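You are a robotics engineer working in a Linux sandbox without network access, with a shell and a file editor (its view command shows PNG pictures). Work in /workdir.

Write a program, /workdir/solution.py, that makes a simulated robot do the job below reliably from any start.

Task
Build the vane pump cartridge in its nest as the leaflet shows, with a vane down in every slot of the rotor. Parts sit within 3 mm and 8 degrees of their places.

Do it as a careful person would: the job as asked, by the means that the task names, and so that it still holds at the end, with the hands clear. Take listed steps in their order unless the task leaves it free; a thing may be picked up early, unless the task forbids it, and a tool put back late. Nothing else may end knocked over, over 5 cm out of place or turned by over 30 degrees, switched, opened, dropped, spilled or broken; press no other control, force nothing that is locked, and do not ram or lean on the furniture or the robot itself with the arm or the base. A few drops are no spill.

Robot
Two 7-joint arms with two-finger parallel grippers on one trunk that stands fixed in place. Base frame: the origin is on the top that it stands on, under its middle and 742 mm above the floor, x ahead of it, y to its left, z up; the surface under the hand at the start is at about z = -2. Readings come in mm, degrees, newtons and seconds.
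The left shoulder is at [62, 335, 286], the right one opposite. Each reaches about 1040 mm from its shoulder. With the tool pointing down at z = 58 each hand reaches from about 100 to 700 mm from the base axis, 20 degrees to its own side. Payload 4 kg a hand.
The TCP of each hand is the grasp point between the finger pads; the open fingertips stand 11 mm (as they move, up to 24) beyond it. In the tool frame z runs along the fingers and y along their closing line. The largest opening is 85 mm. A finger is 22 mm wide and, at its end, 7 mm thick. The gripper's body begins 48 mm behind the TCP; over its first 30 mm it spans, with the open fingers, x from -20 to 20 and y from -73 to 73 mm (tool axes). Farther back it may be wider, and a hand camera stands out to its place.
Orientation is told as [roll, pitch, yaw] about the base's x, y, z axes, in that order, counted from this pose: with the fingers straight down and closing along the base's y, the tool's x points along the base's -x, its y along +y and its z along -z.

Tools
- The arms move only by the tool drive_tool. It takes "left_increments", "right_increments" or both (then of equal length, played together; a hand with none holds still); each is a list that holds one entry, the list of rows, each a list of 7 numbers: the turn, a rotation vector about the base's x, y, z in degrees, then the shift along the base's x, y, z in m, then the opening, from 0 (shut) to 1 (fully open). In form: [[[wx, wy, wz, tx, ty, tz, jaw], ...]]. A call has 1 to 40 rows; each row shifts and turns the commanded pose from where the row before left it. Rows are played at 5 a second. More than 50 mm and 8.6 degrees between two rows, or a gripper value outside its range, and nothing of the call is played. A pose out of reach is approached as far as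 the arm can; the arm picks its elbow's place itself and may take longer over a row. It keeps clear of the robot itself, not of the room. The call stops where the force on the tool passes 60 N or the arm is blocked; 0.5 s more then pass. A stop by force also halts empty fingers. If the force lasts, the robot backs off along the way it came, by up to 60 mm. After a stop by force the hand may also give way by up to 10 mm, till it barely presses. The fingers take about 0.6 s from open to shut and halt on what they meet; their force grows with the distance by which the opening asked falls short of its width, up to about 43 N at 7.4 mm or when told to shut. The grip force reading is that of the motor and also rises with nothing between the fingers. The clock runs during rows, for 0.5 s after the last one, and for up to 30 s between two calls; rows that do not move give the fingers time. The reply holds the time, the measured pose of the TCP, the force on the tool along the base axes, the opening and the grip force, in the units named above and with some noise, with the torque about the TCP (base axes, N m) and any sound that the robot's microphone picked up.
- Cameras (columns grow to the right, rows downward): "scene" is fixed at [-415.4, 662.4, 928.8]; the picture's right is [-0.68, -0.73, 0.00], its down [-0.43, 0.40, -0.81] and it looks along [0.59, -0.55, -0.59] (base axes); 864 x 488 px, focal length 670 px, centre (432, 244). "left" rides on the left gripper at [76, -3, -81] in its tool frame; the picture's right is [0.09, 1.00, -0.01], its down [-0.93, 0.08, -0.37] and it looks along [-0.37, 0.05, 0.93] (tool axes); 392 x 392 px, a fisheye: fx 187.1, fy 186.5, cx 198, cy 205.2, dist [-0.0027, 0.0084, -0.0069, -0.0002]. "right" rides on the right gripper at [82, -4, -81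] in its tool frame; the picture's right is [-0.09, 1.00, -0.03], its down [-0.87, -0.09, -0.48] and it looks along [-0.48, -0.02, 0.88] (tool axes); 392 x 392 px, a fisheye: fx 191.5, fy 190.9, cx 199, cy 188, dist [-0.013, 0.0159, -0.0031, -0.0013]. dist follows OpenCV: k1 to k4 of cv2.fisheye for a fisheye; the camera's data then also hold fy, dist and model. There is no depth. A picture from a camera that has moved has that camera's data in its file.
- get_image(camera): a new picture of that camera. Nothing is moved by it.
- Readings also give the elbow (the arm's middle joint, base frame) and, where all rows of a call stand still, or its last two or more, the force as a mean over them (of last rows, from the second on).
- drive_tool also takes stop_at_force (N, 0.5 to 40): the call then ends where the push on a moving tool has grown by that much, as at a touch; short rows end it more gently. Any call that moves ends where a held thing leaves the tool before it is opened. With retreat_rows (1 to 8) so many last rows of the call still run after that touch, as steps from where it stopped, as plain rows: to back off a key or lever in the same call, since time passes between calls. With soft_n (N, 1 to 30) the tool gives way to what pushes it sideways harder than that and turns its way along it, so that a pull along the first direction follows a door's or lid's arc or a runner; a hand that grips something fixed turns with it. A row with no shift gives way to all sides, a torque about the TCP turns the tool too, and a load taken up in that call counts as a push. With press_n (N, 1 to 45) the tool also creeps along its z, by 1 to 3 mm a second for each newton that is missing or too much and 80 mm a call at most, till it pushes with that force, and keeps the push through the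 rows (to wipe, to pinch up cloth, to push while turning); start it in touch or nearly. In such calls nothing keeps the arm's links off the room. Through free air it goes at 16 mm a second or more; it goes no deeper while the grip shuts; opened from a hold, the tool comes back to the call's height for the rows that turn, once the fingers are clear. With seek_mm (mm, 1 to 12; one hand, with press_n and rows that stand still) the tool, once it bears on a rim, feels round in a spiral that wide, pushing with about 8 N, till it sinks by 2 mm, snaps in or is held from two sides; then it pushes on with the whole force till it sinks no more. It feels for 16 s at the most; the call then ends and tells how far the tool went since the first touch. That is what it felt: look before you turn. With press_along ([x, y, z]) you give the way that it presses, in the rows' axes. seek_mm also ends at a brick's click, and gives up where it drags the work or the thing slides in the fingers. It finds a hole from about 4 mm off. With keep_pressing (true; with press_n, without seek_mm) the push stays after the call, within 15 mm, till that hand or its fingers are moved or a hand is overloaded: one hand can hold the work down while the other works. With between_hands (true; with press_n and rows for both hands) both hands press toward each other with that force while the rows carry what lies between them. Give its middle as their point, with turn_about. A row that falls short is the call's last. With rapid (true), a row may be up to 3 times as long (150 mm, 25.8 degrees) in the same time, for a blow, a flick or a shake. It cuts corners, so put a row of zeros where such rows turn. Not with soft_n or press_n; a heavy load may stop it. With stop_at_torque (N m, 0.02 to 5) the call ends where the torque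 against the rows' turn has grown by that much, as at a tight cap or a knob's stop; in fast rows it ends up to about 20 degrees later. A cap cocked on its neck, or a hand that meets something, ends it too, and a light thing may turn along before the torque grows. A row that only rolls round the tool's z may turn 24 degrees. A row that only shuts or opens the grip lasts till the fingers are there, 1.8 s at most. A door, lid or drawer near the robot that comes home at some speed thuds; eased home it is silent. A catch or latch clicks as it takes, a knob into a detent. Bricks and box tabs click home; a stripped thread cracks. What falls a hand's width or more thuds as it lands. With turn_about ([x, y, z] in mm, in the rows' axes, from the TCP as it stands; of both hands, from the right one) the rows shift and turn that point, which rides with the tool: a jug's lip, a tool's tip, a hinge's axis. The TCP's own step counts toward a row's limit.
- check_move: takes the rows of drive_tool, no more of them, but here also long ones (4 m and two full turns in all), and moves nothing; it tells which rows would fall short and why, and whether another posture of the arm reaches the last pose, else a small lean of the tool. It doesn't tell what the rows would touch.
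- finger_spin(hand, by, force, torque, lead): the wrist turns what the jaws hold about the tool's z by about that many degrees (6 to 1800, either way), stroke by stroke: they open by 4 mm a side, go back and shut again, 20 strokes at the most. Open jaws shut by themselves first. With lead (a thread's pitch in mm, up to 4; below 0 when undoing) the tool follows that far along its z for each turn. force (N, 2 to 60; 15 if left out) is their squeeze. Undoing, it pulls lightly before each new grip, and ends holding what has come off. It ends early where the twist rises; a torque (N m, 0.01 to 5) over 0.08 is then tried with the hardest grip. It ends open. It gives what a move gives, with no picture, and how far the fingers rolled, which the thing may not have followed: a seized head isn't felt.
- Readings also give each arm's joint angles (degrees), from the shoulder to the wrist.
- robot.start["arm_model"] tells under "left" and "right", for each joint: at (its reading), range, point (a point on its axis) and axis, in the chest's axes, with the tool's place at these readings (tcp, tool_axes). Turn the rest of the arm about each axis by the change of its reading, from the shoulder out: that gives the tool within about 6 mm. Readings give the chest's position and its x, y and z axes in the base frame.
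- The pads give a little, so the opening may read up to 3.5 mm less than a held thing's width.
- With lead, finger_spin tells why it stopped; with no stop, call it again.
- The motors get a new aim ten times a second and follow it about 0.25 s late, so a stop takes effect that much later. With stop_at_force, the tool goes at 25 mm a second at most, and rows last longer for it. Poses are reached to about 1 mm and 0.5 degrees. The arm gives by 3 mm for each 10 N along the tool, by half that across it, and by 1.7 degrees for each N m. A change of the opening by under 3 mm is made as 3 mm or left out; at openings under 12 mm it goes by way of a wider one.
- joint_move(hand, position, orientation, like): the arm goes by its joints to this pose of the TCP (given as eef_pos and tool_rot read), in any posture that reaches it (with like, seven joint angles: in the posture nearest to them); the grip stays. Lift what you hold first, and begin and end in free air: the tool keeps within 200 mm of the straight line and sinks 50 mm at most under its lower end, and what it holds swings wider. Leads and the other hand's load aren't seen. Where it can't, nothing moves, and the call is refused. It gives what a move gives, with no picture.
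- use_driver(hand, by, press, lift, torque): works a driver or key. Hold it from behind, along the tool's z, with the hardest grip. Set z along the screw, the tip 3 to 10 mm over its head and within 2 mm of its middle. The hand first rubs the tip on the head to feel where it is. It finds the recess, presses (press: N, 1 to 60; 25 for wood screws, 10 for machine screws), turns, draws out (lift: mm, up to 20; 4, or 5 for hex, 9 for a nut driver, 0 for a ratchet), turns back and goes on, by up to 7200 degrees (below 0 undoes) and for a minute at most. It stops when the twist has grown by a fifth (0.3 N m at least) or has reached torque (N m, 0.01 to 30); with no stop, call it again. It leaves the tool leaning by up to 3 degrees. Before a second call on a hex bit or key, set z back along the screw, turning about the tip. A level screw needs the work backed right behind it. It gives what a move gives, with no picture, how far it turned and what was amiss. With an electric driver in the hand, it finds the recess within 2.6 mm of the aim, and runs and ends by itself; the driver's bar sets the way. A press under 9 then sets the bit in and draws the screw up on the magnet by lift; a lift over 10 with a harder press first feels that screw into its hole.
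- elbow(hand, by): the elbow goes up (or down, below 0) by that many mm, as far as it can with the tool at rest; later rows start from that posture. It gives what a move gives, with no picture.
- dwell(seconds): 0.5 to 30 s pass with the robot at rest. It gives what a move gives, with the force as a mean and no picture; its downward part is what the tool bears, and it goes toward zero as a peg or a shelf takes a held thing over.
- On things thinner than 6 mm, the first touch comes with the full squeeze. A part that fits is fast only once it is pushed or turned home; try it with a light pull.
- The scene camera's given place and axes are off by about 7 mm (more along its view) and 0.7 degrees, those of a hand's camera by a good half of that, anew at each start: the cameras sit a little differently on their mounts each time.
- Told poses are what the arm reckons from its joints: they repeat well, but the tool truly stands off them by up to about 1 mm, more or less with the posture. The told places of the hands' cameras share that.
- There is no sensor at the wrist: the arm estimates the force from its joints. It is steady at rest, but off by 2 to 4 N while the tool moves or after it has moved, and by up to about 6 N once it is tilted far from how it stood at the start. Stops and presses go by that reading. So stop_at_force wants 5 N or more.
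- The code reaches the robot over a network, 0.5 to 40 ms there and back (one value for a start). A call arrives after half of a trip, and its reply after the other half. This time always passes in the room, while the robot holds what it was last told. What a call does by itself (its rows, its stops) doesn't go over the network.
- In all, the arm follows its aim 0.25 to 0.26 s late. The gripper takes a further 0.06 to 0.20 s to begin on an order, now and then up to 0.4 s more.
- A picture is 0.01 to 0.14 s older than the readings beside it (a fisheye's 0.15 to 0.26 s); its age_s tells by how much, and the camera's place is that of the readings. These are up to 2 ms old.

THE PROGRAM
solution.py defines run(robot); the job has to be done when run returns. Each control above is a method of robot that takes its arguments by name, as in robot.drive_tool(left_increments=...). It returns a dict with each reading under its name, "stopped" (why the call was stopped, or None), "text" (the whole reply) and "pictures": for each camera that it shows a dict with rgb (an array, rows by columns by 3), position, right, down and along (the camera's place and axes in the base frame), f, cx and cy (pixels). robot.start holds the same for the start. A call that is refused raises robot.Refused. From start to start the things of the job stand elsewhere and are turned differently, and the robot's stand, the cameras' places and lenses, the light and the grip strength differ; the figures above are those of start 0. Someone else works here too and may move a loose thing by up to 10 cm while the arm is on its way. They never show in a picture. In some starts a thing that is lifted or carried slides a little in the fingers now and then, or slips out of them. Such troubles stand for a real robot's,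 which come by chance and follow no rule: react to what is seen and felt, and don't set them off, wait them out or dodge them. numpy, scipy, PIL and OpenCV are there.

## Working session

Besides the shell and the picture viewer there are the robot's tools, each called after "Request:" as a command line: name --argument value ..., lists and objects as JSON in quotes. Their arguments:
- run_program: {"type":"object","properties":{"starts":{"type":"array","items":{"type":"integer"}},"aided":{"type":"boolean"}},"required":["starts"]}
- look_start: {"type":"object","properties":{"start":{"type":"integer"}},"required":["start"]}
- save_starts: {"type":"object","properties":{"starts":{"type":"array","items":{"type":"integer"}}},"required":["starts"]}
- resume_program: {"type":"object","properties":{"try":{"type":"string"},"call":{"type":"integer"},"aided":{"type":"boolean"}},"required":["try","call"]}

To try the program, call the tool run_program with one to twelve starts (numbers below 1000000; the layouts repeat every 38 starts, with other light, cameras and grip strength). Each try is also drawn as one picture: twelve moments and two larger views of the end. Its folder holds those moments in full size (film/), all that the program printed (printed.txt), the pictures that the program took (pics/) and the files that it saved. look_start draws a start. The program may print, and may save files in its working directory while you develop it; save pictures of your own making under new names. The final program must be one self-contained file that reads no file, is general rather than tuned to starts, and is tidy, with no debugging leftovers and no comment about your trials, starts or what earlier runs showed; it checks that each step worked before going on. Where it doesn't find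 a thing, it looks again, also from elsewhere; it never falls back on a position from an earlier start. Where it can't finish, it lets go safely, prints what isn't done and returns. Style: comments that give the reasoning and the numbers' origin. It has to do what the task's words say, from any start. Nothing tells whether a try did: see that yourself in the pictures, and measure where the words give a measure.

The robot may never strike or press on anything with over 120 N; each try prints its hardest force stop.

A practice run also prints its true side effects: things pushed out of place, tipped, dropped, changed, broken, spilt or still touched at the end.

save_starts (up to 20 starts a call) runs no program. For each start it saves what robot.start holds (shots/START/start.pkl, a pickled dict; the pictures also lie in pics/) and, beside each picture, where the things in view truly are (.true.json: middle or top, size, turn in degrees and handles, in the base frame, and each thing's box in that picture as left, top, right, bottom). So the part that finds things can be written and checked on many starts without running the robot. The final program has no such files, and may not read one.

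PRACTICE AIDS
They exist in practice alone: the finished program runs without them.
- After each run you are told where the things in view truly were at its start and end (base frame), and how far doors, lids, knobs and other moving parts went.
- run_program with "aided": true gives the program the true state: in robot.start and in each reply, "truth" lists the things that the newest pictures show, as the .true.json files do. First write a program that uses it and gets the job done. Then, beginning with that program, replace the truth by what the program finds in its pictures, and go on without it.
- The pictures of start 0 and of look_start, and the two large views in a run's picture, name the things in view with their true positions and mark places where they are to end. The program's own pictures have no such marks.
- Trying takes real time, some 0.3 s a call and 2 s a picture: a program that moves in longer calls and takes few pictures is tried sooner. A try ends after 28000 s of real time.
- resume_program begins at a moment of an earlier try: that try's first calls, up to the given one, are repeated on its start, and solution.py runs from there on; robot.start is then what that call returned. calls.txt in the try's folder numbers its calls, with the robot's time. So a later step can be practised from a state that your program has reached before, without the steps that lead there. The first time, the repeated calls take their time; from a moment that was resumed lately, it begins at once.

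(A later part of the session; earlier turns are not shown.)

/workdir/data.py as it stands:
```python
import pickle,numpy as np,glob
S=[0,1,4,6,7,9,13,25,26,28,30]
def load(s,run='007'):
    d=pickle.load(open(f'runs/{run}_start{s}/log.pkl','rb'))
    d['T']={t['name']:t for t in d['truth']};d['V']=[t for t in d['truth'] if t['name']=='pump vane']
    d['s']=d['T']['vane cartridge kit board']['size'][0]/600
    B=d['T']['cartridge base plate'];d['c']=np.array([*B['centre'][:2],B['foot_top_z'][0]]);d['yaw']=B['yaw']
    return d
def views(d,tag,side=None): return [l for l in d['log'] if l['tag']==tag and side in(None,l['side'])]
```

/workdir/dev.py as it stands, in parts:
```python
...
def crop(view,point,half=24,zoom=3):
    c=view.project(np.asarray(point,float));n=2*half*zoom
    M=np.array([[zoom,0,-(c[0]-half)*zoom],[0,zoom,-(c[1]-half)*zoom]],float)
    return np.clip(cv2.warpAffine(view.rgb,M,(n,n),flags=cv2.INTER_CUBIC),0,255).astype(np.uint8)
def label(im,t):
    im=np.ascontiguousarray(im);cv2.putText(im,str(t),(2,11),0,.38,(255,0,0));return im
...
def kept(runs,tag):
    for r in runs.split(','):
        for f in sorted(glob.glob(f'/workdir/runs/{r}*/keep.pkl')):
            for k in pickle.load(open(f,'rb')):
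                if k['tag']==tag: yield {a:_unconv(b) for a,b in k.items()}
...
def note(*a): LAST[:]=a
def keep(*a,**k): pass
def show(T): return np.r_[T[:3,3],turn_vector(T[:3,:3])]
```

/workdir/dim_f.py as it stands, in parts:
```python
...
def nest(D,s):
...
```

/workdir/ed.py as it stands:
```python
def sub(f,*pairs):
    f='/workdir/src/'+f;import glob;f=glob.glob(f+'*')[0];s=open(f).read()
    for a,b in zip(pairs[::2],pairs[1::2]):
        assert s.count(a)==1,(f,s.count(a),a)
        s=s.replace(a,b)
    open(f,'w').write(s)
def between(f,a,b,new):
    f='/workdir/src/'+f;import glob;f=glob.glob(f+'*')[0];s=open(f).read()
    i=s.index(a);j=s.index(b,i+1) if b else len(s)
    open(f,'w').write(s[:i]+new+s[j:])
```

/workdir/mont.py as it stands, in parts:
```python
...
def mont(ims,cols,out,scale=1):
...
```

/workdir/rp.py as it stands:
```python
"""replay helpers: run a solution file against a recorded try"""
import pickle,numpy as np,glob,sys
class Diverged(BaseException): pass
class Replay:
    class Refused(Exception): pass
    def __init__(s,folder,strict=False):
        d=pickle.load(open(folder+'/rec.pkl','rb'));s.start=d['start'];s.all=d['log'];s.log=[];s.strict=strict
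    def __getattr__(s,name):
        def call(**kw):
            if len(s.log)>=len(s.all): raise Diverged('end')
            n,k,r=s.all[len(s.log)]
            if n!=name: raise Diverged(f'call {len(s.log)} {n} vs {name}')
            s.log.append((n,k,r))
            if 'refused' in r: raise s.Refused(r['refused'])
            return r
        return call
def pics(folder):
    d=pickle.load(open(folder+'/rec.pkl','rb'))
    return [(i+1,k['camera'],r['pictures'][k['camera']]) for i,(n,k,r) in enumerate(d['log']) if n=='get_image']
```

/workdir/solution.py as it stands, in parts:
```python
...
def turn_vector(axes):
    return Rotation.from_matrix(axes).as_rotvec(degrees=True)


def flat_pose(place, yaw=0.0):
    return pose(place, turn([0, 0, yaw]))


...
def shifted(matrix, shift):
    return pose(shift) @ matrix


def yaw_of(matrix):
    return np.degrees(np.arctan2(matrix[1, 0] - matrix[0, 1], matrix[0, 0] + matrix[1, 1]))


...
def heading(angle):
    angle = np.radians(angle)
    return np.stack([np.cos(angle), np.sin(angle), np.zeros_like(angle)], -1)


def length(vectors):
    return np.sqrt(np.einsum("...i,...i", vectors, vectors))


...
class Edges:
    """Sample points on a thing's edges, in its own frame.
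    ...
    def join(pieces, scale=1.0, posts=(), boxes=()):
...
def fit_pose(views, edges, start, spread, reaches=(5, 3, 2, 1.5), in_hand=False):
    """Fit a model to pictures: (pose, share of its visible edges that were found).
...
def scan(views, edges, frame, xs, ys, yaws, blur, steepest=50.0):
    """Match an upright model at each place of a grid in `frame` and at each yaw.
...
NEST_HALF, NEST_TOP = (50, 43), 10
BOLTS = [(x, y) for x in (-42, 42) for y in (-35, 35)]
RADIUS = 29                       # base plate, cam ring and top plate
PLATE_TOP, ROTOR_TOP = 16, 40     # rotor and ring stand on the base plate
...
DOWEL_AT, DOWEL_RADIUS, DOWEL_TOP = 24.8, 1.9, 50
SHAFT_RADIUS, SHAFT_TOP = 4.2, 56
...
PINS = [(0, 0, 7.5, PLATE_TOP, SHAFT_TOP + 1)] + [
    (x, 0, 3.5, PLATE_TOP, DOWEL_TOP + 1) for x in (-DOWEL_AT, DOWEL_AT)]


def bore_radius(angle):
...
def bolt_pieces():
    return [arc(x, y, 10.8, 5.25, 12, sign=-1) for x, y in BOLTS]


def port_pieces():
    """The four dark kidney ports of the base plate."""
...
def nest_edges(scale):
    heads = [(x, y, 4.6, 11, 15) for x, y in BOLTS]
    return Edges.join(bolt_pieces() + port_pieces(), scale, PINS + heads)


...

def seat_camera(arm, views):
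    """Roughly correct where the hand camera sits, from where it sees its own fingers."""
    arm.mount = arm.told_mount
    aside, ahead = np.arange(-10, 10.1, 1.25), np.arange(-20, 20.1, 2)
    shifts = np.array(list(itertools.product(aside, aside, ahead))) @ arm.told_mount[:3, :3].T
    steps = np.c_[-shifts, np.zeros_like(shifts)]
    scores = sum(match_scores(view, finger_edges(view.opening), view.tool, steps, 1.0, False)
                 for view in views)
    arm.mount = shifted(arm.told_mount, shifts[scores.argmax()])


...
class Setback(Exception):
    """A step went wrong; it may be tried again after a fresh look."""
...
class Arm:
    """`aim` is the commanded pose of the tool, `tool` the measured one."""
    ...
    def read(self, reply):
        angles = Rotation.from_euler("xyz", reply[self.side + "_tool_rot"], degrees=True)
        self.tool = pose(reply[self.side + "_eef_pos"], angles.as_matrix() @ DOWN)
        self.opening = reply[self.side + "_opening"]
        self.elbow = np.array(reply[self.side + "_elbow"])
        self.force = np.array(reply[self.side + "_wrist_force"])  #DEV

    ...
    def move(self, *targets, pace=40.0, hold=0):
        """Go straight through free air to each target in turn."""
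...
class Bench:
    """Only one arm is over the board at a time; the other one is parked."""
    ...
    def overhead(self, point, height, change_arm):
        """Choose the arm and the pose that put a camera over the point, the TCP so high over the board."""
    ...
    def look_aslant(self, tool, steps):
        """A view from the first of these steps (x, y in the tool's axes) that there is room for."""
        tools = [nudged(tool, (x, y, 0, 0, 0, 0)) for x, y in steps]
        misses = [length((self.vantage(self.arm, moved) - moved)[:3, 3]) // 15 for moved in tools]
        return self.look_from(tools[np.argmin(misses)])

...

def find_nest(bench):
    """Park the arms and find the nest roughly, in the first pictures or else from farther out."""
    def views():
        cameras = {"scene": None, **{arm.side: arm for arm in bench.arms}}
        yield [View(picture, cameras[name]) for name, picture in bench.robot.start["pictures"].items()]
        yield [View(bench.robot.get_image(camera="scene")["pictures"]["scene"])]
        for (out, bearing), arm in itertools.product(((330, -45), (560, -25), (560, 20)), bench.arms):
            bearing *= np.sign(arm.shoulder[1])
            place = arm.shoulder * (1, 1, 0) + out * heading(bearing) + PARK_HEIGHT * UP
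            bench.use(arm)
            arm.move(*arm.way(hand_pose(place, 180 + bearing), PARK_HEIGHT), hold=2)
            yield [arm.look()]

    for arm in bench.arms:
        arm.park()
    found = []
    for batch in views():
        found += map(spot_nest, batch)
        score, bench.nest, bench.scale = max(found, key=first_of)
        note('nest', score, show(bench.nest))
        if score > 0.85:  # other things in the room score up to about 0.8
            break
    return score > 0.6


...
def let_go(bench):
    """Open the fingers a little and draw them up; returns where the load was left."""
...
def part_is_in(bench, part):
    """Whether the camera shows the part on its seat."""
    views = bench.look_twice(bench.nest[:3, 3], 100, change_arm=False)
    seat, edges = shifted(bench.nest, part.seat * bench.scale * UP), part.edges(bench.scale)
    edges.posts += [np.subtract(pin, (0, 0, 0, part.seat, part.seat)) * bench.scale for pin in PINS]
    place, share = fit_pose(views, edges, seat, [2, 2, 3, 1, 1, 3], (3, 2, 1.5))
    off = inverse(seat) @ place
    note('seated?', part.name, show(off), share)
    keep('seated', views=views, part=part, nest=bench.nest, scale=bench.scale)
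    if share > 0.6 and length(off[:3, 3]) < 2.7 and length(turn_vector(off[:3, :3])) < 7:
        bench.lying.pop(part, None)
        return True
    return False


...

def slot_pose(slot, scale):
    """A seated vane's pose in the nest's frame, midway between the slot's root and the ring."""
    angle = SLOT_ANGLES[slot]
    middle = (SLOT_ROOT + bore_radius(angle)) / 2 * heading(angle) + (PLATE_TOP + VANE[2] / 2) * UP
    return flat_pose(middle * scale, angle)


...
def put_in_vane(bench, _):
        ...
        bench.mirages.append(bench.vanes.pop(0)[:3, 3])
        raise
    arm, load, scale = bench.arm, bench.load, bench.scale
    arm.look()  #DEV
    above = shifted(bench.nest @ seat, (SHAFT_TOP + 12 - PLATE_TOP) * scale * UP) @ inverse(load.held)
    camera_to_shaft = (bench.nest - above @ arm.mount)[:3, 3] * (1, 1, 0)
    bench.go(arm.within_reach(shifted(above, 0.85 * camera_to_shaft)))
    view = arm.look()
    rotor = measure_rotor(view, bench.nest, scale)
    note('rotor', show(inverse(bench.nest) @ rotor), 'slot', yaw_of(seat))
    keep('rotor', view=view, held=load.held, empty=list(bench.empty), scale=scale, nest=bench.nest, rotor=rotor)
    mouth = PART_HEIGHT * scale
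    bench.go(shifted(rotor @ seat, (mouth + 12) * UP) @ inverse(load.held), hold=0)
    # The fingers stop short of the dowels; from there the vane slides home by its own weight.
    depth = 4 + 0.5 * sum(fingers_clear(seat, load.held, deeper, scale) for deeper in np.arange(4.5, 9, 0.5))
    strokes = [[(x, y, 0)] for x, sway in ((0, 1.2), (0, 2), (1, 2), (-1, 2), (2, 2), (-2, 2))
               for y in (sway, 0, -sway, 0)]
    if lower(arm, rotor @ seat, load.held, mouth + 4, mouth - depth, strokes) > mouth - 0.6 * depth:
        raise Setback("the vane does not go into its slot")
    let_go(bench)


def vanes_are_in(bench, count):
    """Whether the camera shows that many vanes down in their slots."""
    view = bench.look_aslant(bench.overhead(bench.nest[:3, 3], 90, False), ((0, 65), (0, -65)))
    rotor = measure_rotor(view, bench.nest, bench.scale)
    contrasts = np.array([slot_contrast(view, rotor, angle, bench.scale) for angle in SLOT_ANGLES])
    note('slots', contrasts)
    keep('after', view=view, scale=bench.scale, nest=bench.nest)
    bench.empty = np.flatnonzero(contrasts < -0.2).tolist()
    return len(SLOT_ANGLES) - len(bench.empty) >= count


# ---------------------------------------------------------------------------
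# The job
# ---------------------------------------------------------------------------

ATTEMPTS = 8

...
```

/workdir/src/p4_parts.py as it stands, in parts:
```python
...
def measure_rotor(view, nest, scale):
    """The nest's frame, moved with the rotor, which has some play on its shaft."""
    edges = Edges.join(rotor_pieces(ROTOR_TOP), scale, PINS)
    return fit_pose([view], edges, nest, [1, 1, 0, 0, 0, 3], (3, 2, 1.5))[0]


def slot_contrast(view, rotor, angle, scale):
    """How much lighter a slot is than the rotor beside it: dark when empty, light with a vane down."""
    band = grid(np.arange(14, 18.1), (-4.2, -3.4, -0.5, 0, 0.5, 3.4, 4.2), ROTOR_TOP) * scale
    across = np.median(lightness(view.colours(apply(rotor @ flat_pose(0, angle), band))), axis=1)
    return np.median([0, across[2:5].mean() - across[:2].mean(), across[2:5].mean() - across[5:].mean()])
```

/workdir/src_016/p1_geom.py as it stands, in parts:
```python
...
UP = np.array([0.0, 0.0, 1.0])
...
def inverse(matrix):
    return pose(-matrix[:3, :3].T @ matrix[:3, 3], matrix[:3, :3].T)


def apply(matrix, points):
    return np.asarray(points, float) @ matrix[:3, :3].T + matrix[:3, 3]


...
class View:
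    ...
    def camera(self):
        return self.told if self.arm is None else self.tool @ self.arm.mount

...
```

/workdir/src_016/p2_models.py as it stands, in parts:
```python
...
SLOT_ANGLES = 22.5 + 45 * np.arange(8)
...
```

```bash
cat /tmp/bash_jobs.1000/2ef133c37565/std*; cd /workdir
```

```text
015_start100 38:otor(-0 -1 19 t0) 41:otor(-0 -0 19 t0) 78:ring(0 0 15 t0) 81:ring(0 0 14 t0) MOVED []
015_start91 38:otor(-0 0 20 t0) 61:otor(1 -0 20 t23) 64:otor(0 0 19 t0) 100:ring(-0 1 18 t0) 103:ring(-0 -0 18 t0) MOVED [(43, 'slotted rotor', [305.0, 90.0, 19.0], [346.0, 51.0, 25.0]), (87, 'slotted rotor', [346.0, 51.0, 25.0], [380.0, -7.0, 34.0])]
015_start92 38:otor(0 0 20 t0) 41:otor(-0 0 20 t0) 77:ring(1 -0 17 t0) 80:ring(1 -0 17 t0) MOVED []
015_start93 38:otor(-1 -1 20 t0) 41:otor(-0 -0 21 t0) 78:ring(0 -0 19 t0) 81:ring(1 -0 19 t0) MOVED [(191, 'slotted rotor', [685.0, 30.0, 37.0], [635.0, -15.0, 37.0]), (191, 'cam ring', [685.0, 30.0, 37.0], [635.0, -15.0, 37.0]), (191, 'top port plate', [613.0, -97.0, 22.0], [580.0, -147.0, 22.0]), (191, 'cartridge base plate', [685.0, 30.0, 37.0], [635.0, -15.0, 37.0]), (255, 'top port plate', [583.0, -146.0, 22.0], [687.0, 31.0, 28.0]), (361, 'top port plate', [688.0, 31.0, 28.0], [697.0, 31.0, 22.0]), (388, 'top port plate', [697.0, 31.0, 22.0], [688.0, 31.0, 28.0]), (415, 'top port plate',
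015_start96 60:otor(-0 -0 20 t0) 63:otor(0 -0 20 t0) 99:ring(0 -1 17 t0) 102:ring(1 0 17 t0) MOVED [(42, 'slotted rotor', [248.0, 279.0, 22.0], [180.0, 247.0, 22.0])]
rotor 105 [0.5  0.53 0.58 0.78] full [0.   0.07 0.07 0.08 0.09 0.11 0.11 0.11 0.12 0.12 0.12 0.14] [0.22 0.34] empty [-0.58 -0.53 -0.01  0.2   0.2   0.23  0.25  0.29  0.32  0.35  0.36  0.38  0.44  0.45]
after 124 [0.45 0.52 0.58 0.78] full [-0.05 -0.03 -0.03 -0.01  0.    0.    0.    0.    0.    0.    0.01  0.01] [0.17 0.34] empty [0.35 0.36 0.36 0.38 0.39 0.39 0.4  0.41 0.42 0.43 0.44 0.46 0.46 0.49]
```

```bash
cd /workdir; python - <<'E'
from dev import *
ims=[];per={}
for k in kept('012,013,014,015','after'):
    if k['run']=='015/93' and k['call']>186: continue
    r=measure_rotor(k['view'],k['nest'],k['scale'])
    c=np.array([slot_contrast(k['view'],r,a,k['scale']) for a in SLOT_ANGLES])
    eye=apply(inverse(k['nest']),k['view'].camera[:3,3])
    per.setdefault(k['run'],[]).append((c,eye,k))
for r,L in per.items():
    c=np.concatenate([l[0] for l in L]);print(r,len(L),'eye',L[-1][1].round(),'full',np.sort(c[c>-.3])[:6],np.median(c[c>-.3]).round(2),'empty',np.sort(c[c<-.3])[-4:])
    k=L[-1][2];ims.append(label(crop(k['view'],apply(k['nest'],40*UP),32,4),r))
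mont(ims,5,'v/a.png')
E
```

```text
012/0 8 eye [ 84. -39. 172.] full [0.08 0.13 0.19 0.22 0.22 0.25] 0.35 empty [-1.2  -1.18 -1.17 -1.08]
013/39 7 eye [-21.  48. 171.] full [0.04 0.17 0.17 0.17 0.17 0.2 ] 0.32 empty [-0.96 -0.9  -0.77 -0.6 ]
013/44 7 eye [ 37. -86. 168.] full [0.07 0.13 0.19 0.21 0.21 0.21] 0.31 empty [-1.34 -1.26 -1.15 -0.96]
013/45 8 eye [ 89. -38. 165.] full [0.17 0.2  0.3  0.33 0.34 0.36] 0.47 empty [-1.19 -1.14 -1.11 -0.94]
013/47 8 eye [ 90. -41. 168.] full [0.01 0.08 0.09 0.1  0.1  0.11] 0.19 empty [-0.7  -0.69 -0.69 -0.66]
013/51 8 eye [-55.  24. 166.] full [-0.01  0.    0.    0.    0.    0.02] 0.36 empty [-1.02 -1.   -0.98 -0.9 ]
013/63 8 eye [ 91. -41. 170.] full [-0.15 -0.05 -0.02 -0.    0.    0.  ] 0.15 empty [-0.69 -0.68 -0.66 -0.65]
013/64 8 eye [ 88. -40. 170.] full [0.08 0.13 0.16 0.17 0.19 0.2 ] 0.32 empty [-0.78 -0.73 -0.7  -0.61]
013/66 8 eye [ 86. -41. 163.] full [-0.03 -0.03  0.    0.01  0.02  0.02] 0.25 empty [-0.92 -0.87 -0.83 -0.83]
014/90 9 eye [ 63.  43. 165.] full [0.14 0.2  0.26 0.26 0.26 0.28] 0.39 empty [-1.78 -1.77 -1.75 -1.65]
014/91 1 eye [ 65.  14. 172.] full [0.37] 0.37 empty [-1.31 -1.28 -1.27 -1.21]
015/100 16 eye [ 68.  19. 171.] full [0.35 0.37 0.37 0.39 0.4  0.42] 0.51 empty [-1.38 -1.35 -1.35 -0.37]
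015/91 18 eye [ 42. -60. 166.] full [0.15 0.15 0.16 0.16 0.17 0.18] 0.27 empty [-1.35 -1.29 -1.29 -1.19]
015/92 8 eye [ 64.  -4. 180.] full [0.28 0.28 0.28 0.29 0.29 0.3 ] 0.32 empty [-1.16 -1.14 -1.14 -1.12]
015/93 2 eye [ 58.  27. 173.] full [0.   0.24 0.35] 0.24 empty [-1.21 -1.2  -1.14 -1.08]
```

View /workdir/v/a.png

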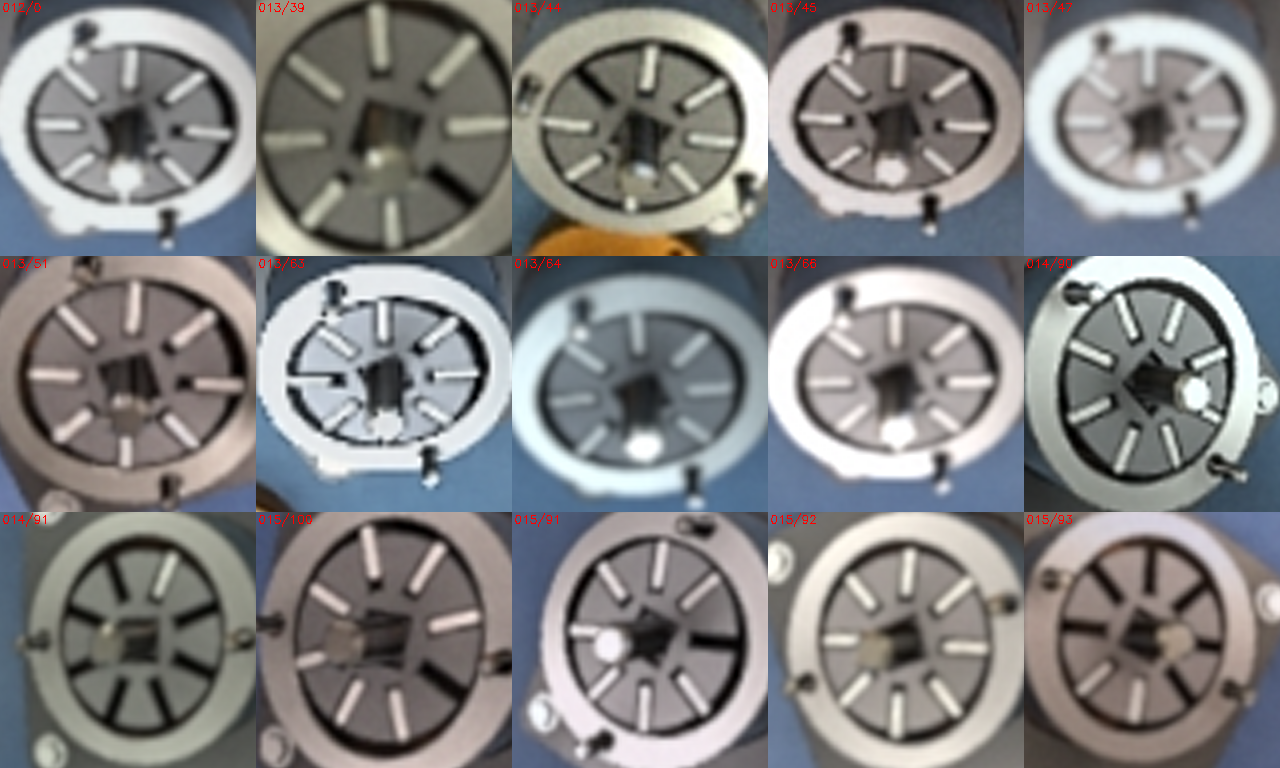

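```bash
cd /workdir; python - <<'E'
from ed import *
sub('p2','''    heads = [(x, y, 4.6, 11, 15) for x, y in BOLTS]
    return Edges.join(bolt_pieces() + port_pieces(), scale, PINS + heads)
''','''    return Edges.join(bolt_pieces() + port_pieces(), scale, PINS + BOLT_HEADS)


def bolt_edges(scale):
    """What shows of the nest, however far the cartridge is built."""
    return Edges.join(bolt_pieces(), scale, [(0, 0, RADIUS + 1, NEST_TOP, SHAFT_TOP)] + BOLT_HEADS)
''','''    (x, 0, 3.5, PLATE_TOP, DOWEL_TOP + 1) for x in (-DOWEL_AT, DOWEL_AT)]
''','''    (x, 0, 3.5, PLATE_TOP, DOWEL_TOP + 1) for x in (-DOWEL_AT, DOWEL_AT)]
BOLT_HEADS = [(x, y, 4.6, 11, 15) for x, y in BOLTS]
''')
sub('p3','def seat_camera(','''def locate_bolts(view, nest, scale):
    """The nest's pose by its bolts, within a hand's width of where it was: (pose, share of edges found)."""
    edges, spread, span = bolt_edges(scale), [3, 3, 0, 0, 0, 3], np.arange(-170, 171, 1.2)
    place, share = fit_pose([view], edges, nest, spread, (3, 2, 1.5))
    if share < 0.7:
        score, yaw = scan([view], edges, nest, span, span, np.arange(-24, 25, 1.5), 1.0)
        row, column = np.unravel_index(score.argmax(), score.shape)
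        start = nest @ flat_pose((span[column], span[row], 0), yaw[row, column])
        return max((place, share), fit_pose([view], edges, start, spread, (2, 1.5)), key=last_of)
    return place, share


def seat_camera(''')
sub('p6','''def find_nest(bench):''','''def track_nest(bench, view):
    """Make sure that the nest is in its place. The board is loose; if it has shifted, follow it."""
    place, share = locate_bolts(view, bench.nest, bench.scale)
    note('nest?', show(inverse(bench.nest) @ place), share)
    if share < 0.55:
        raise Setback("the nest is not to be seen")
    shift = place @ inverse(bench.nest)
    if length((place - bench.nest)[:3, 3]) > 3 or abs(yaw_of(shift)) > 2.5:  # more than the arm errs
        bench.nest = place
        for arm in bench.arms:
            arm.nest = shift @ arm.nest
        bench.lying = {part: shift @ lies for part, lies in bench.lying.items()}
        bench.vanes = [vane._replace(place=shift @ vane.place) for vane in bench.vanes]


def find_nest(bench):''')
sub('p8','''    seat, edges = shifted(bench.nest, part.seat''','''    track_nest(bench, views[0])
    seat, edges = shifted(bench.nest, part.seat''')
sub('pa','''        raise Setback("the vane does not go into its slot")
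    let_go(bench)
''','''        raise Setback("the vane does not go into its slot")
    let_go(bench)
    bench.empty.remove(slot)
''','''    rotor = measure_rotor(view, bench.nest, scale)
    note('rotor',''','''    track_nest(bench, view)
    rotor = measure_rotor(view, bench.nest, scale)
    slot = int(np.argmax(heading(SLOT_ANGLES) @ seat[:3, 3]))
    if slot_contrast(view, rotor, SLOT_ANGLES[slot], scale) > DARK / 2:
        raise Setback("the slot is not free")
    note('rotor',''','''

def slot_pose''','''DARK, LIGHT = -0.5, 0.08  # limits of slot_contrast; typical are -1.3 when empty and 0.3 with a vane


def slot_pose''')
between('pa','def vanes_are_in',None,'''def vanes_are_in(bench, count):
    """Whether the camera shows that many vanes down in their slots."""
    above, contrasts = bench.overhead(bench.nest[:3, 3], 90, False), []
    for steps in (((0, 45), (45, 0)), ((0, -45), (-45, 0)), ((0, 0),)):  # the shaft may hide a slot
        view = bench.look_aslant(above, steps)
        track_nest(bench, view)
        rotor = measure_rotor(view, bench.nest, bench.scale)
        contrasts.append([slot_contrast(view, rotor, angle, bench.scale) for angle in SLOT_ANGLES])
        note('slots', np.array(contrasts[-1]))
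        keep('after', view=view, scale=bench.scale, nest=bench.nest)
        dark, light = np.min(contrasts, 0) < DARK, np.max(contrasts, 0) > LIGHT
        if (dark | light).all():
            break
    bench.empty = [slot for slot in range(len(dark)) if dark[slot] or (slot in bench.empty and not light[slot])]
    return len(dark) - len(bench.empty) >= count
''')
E
cat > t_n1.py <<'E'
from dev import *
for tag in ('rotor','after','seated','wide'):
  R=[]
  for k in kept('012,013,014,015,016',tag):
    v=k.get('view') or k['views'][0]
    if tag=='wide' and length((v.camera-k['nest'])[:2,3])>40: continue
    p,s=locate_bolts(v,k['nest'],k['scale']);o=inverse(k['nest'])@p
    if k['run']=='015/93' and k['call']>186: print(k['call'],show(o),s)
    else: R.append((s,length(o[:3,3]),abs(yaw_of(o))))
  R=np.array(R);print(tag,len(R),np.sort(R[:,0])[:6],np.sort(R[:,1])[-6:],np.sort(R[:,2])[-6:])
S=[]
for k in list(kept('016','wide')):
    v=k['views'][0]
    if length((v.camera-k['nest'])[:2,3])>170: S.append(locate_bolts(v,flat_pose((*v.camera[:2,3],k['nest'][2,3]),yaw_of(k['nest'])+45),k['scale'])[1])
print(np.sort(S))
E
python t_n1.py
cat > e7.py <<'E'

# ---- dev: let things slip on purpose
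_DROP = dict(vanes=3, parts=0, pv=0.3, pp=0.6)
_pass_over = Bench.pass_over
_move = Arm.move
def _po(bench, target, hold):
    if not hasattr(bench, 'rng'): bench.rng = np.random.default_rng(int(bench.robot.start['pictures']['left']['f'] * 1000))
    load = bench.load
    kind = load and ('parts' if load.part else 'vanes')
    if load and _DROP[kind] > 0 and length((target - bench.arm.aim)[:2, 3]) > 40 and bench.rng.random() < _DROP['p' + kind[0]] and (load.part or load.width < 4):
        _DROP[kind] -= 1
        def mv(arm, *path, **kw):
            Arm.move = _move
            k = bench.rng.integers(2, len(path) + 1)
            leg = ([arm.aim] + list(path) + [path[-1]] * 3)[:k + 3]
            rows = [[*turn_vector(b[:3, :3] @ a[:3, :3].T), *(b[:3, 3] - a[:3, 3]) / 1000, ((load.width + 14) / 85 if i >= k - 1 else 0)] for i, (a, b) in enumerate(zip(leg, leg[1:]))]
            arm.read(bench.robot.drive_tool(**{arm.side + '_increments': [np.array(rows).tolist()]}))
            arm.aim = arm.tool; arm.jaw = load.width + 14
            if load.part: arm.move(shifted(arm.aim, 30 * UP))
            raise Setback('TEST DROP')
        Arm.move = mv
    _pass_over(bench, target, hold)
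Bench.pass_over = _po
E
cat src/p*.py e7.py rec.py > solution.py; python -c "import runpy;runpy.run_path('solution.py')"
```

```text
rotor 105 [0.97 1.   1.   1.   1.   1.  ] [0.87 0.88 0.98 1.24 1.34 1.48] [0.22 0.42 0.46 0.48 0.5  0.56]
191 [-40.48  52.88   0.     0.     0.     6.16] 1.0
193 [-40.6   53.01   0.     0.     0.     6.16] 1.0
195 [-40.61  52.87   0.     0.     0.     6.1 ] 1.0
197 [-40.47  52.67   0.     0.     0.     6.13] 1.0
199 [-40.45  52.73   0.     0.     0.     6.17] 0.9393939393939394
201 [-40.65  52.85   0.     0.     0.     6.11] 1.0
after 124 [0.96 1.   1.   1.   1.   1.  ] [0.98 0.99 1.02 1.4  1.42 1.42] [0.13 0.13 0.14 0.14 0.16 0.18]
224 [-40.46  52.49   0.     0.     0.     6.29] 1.0
257 [-40.36  52.7    0.     0.     0.     6.3 ] 0.75
284 [-40.4   52.64   0.     0.     0.     6.23] 0.9285714285714286
315 [-40.32  52.52   0.     0.     0.     6.18] 0.88
346 [-40.33  52.59   0.     0.     0.     6.2 ] 0.8214285714285714
363 [-40.4   52.35   0.     0.     0.     6.11] 1.0
390 [-40.61  52.25   0.     0.     0.     6.32] 0.7692307692307693
417 [-40.16  52.41   0.     0.     0.     6.15] 0.96
seated 27 [0.97 1.   1.   1.   1.   1.  ] [0.46 0.48 0.5  0.5  0.58 0.93] [0.06 0.06 0.06 0.07 0.1  0.1 ]
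wide 21 [0.91 0.94 1.   1.   1.   1.  ] [0.42 0.5  0.55 0.58 0.7  1.43] [0.03 0.03 0.04 0.06 0.07 0.08]
[0.   0.35 0.47 0.5 ]
```

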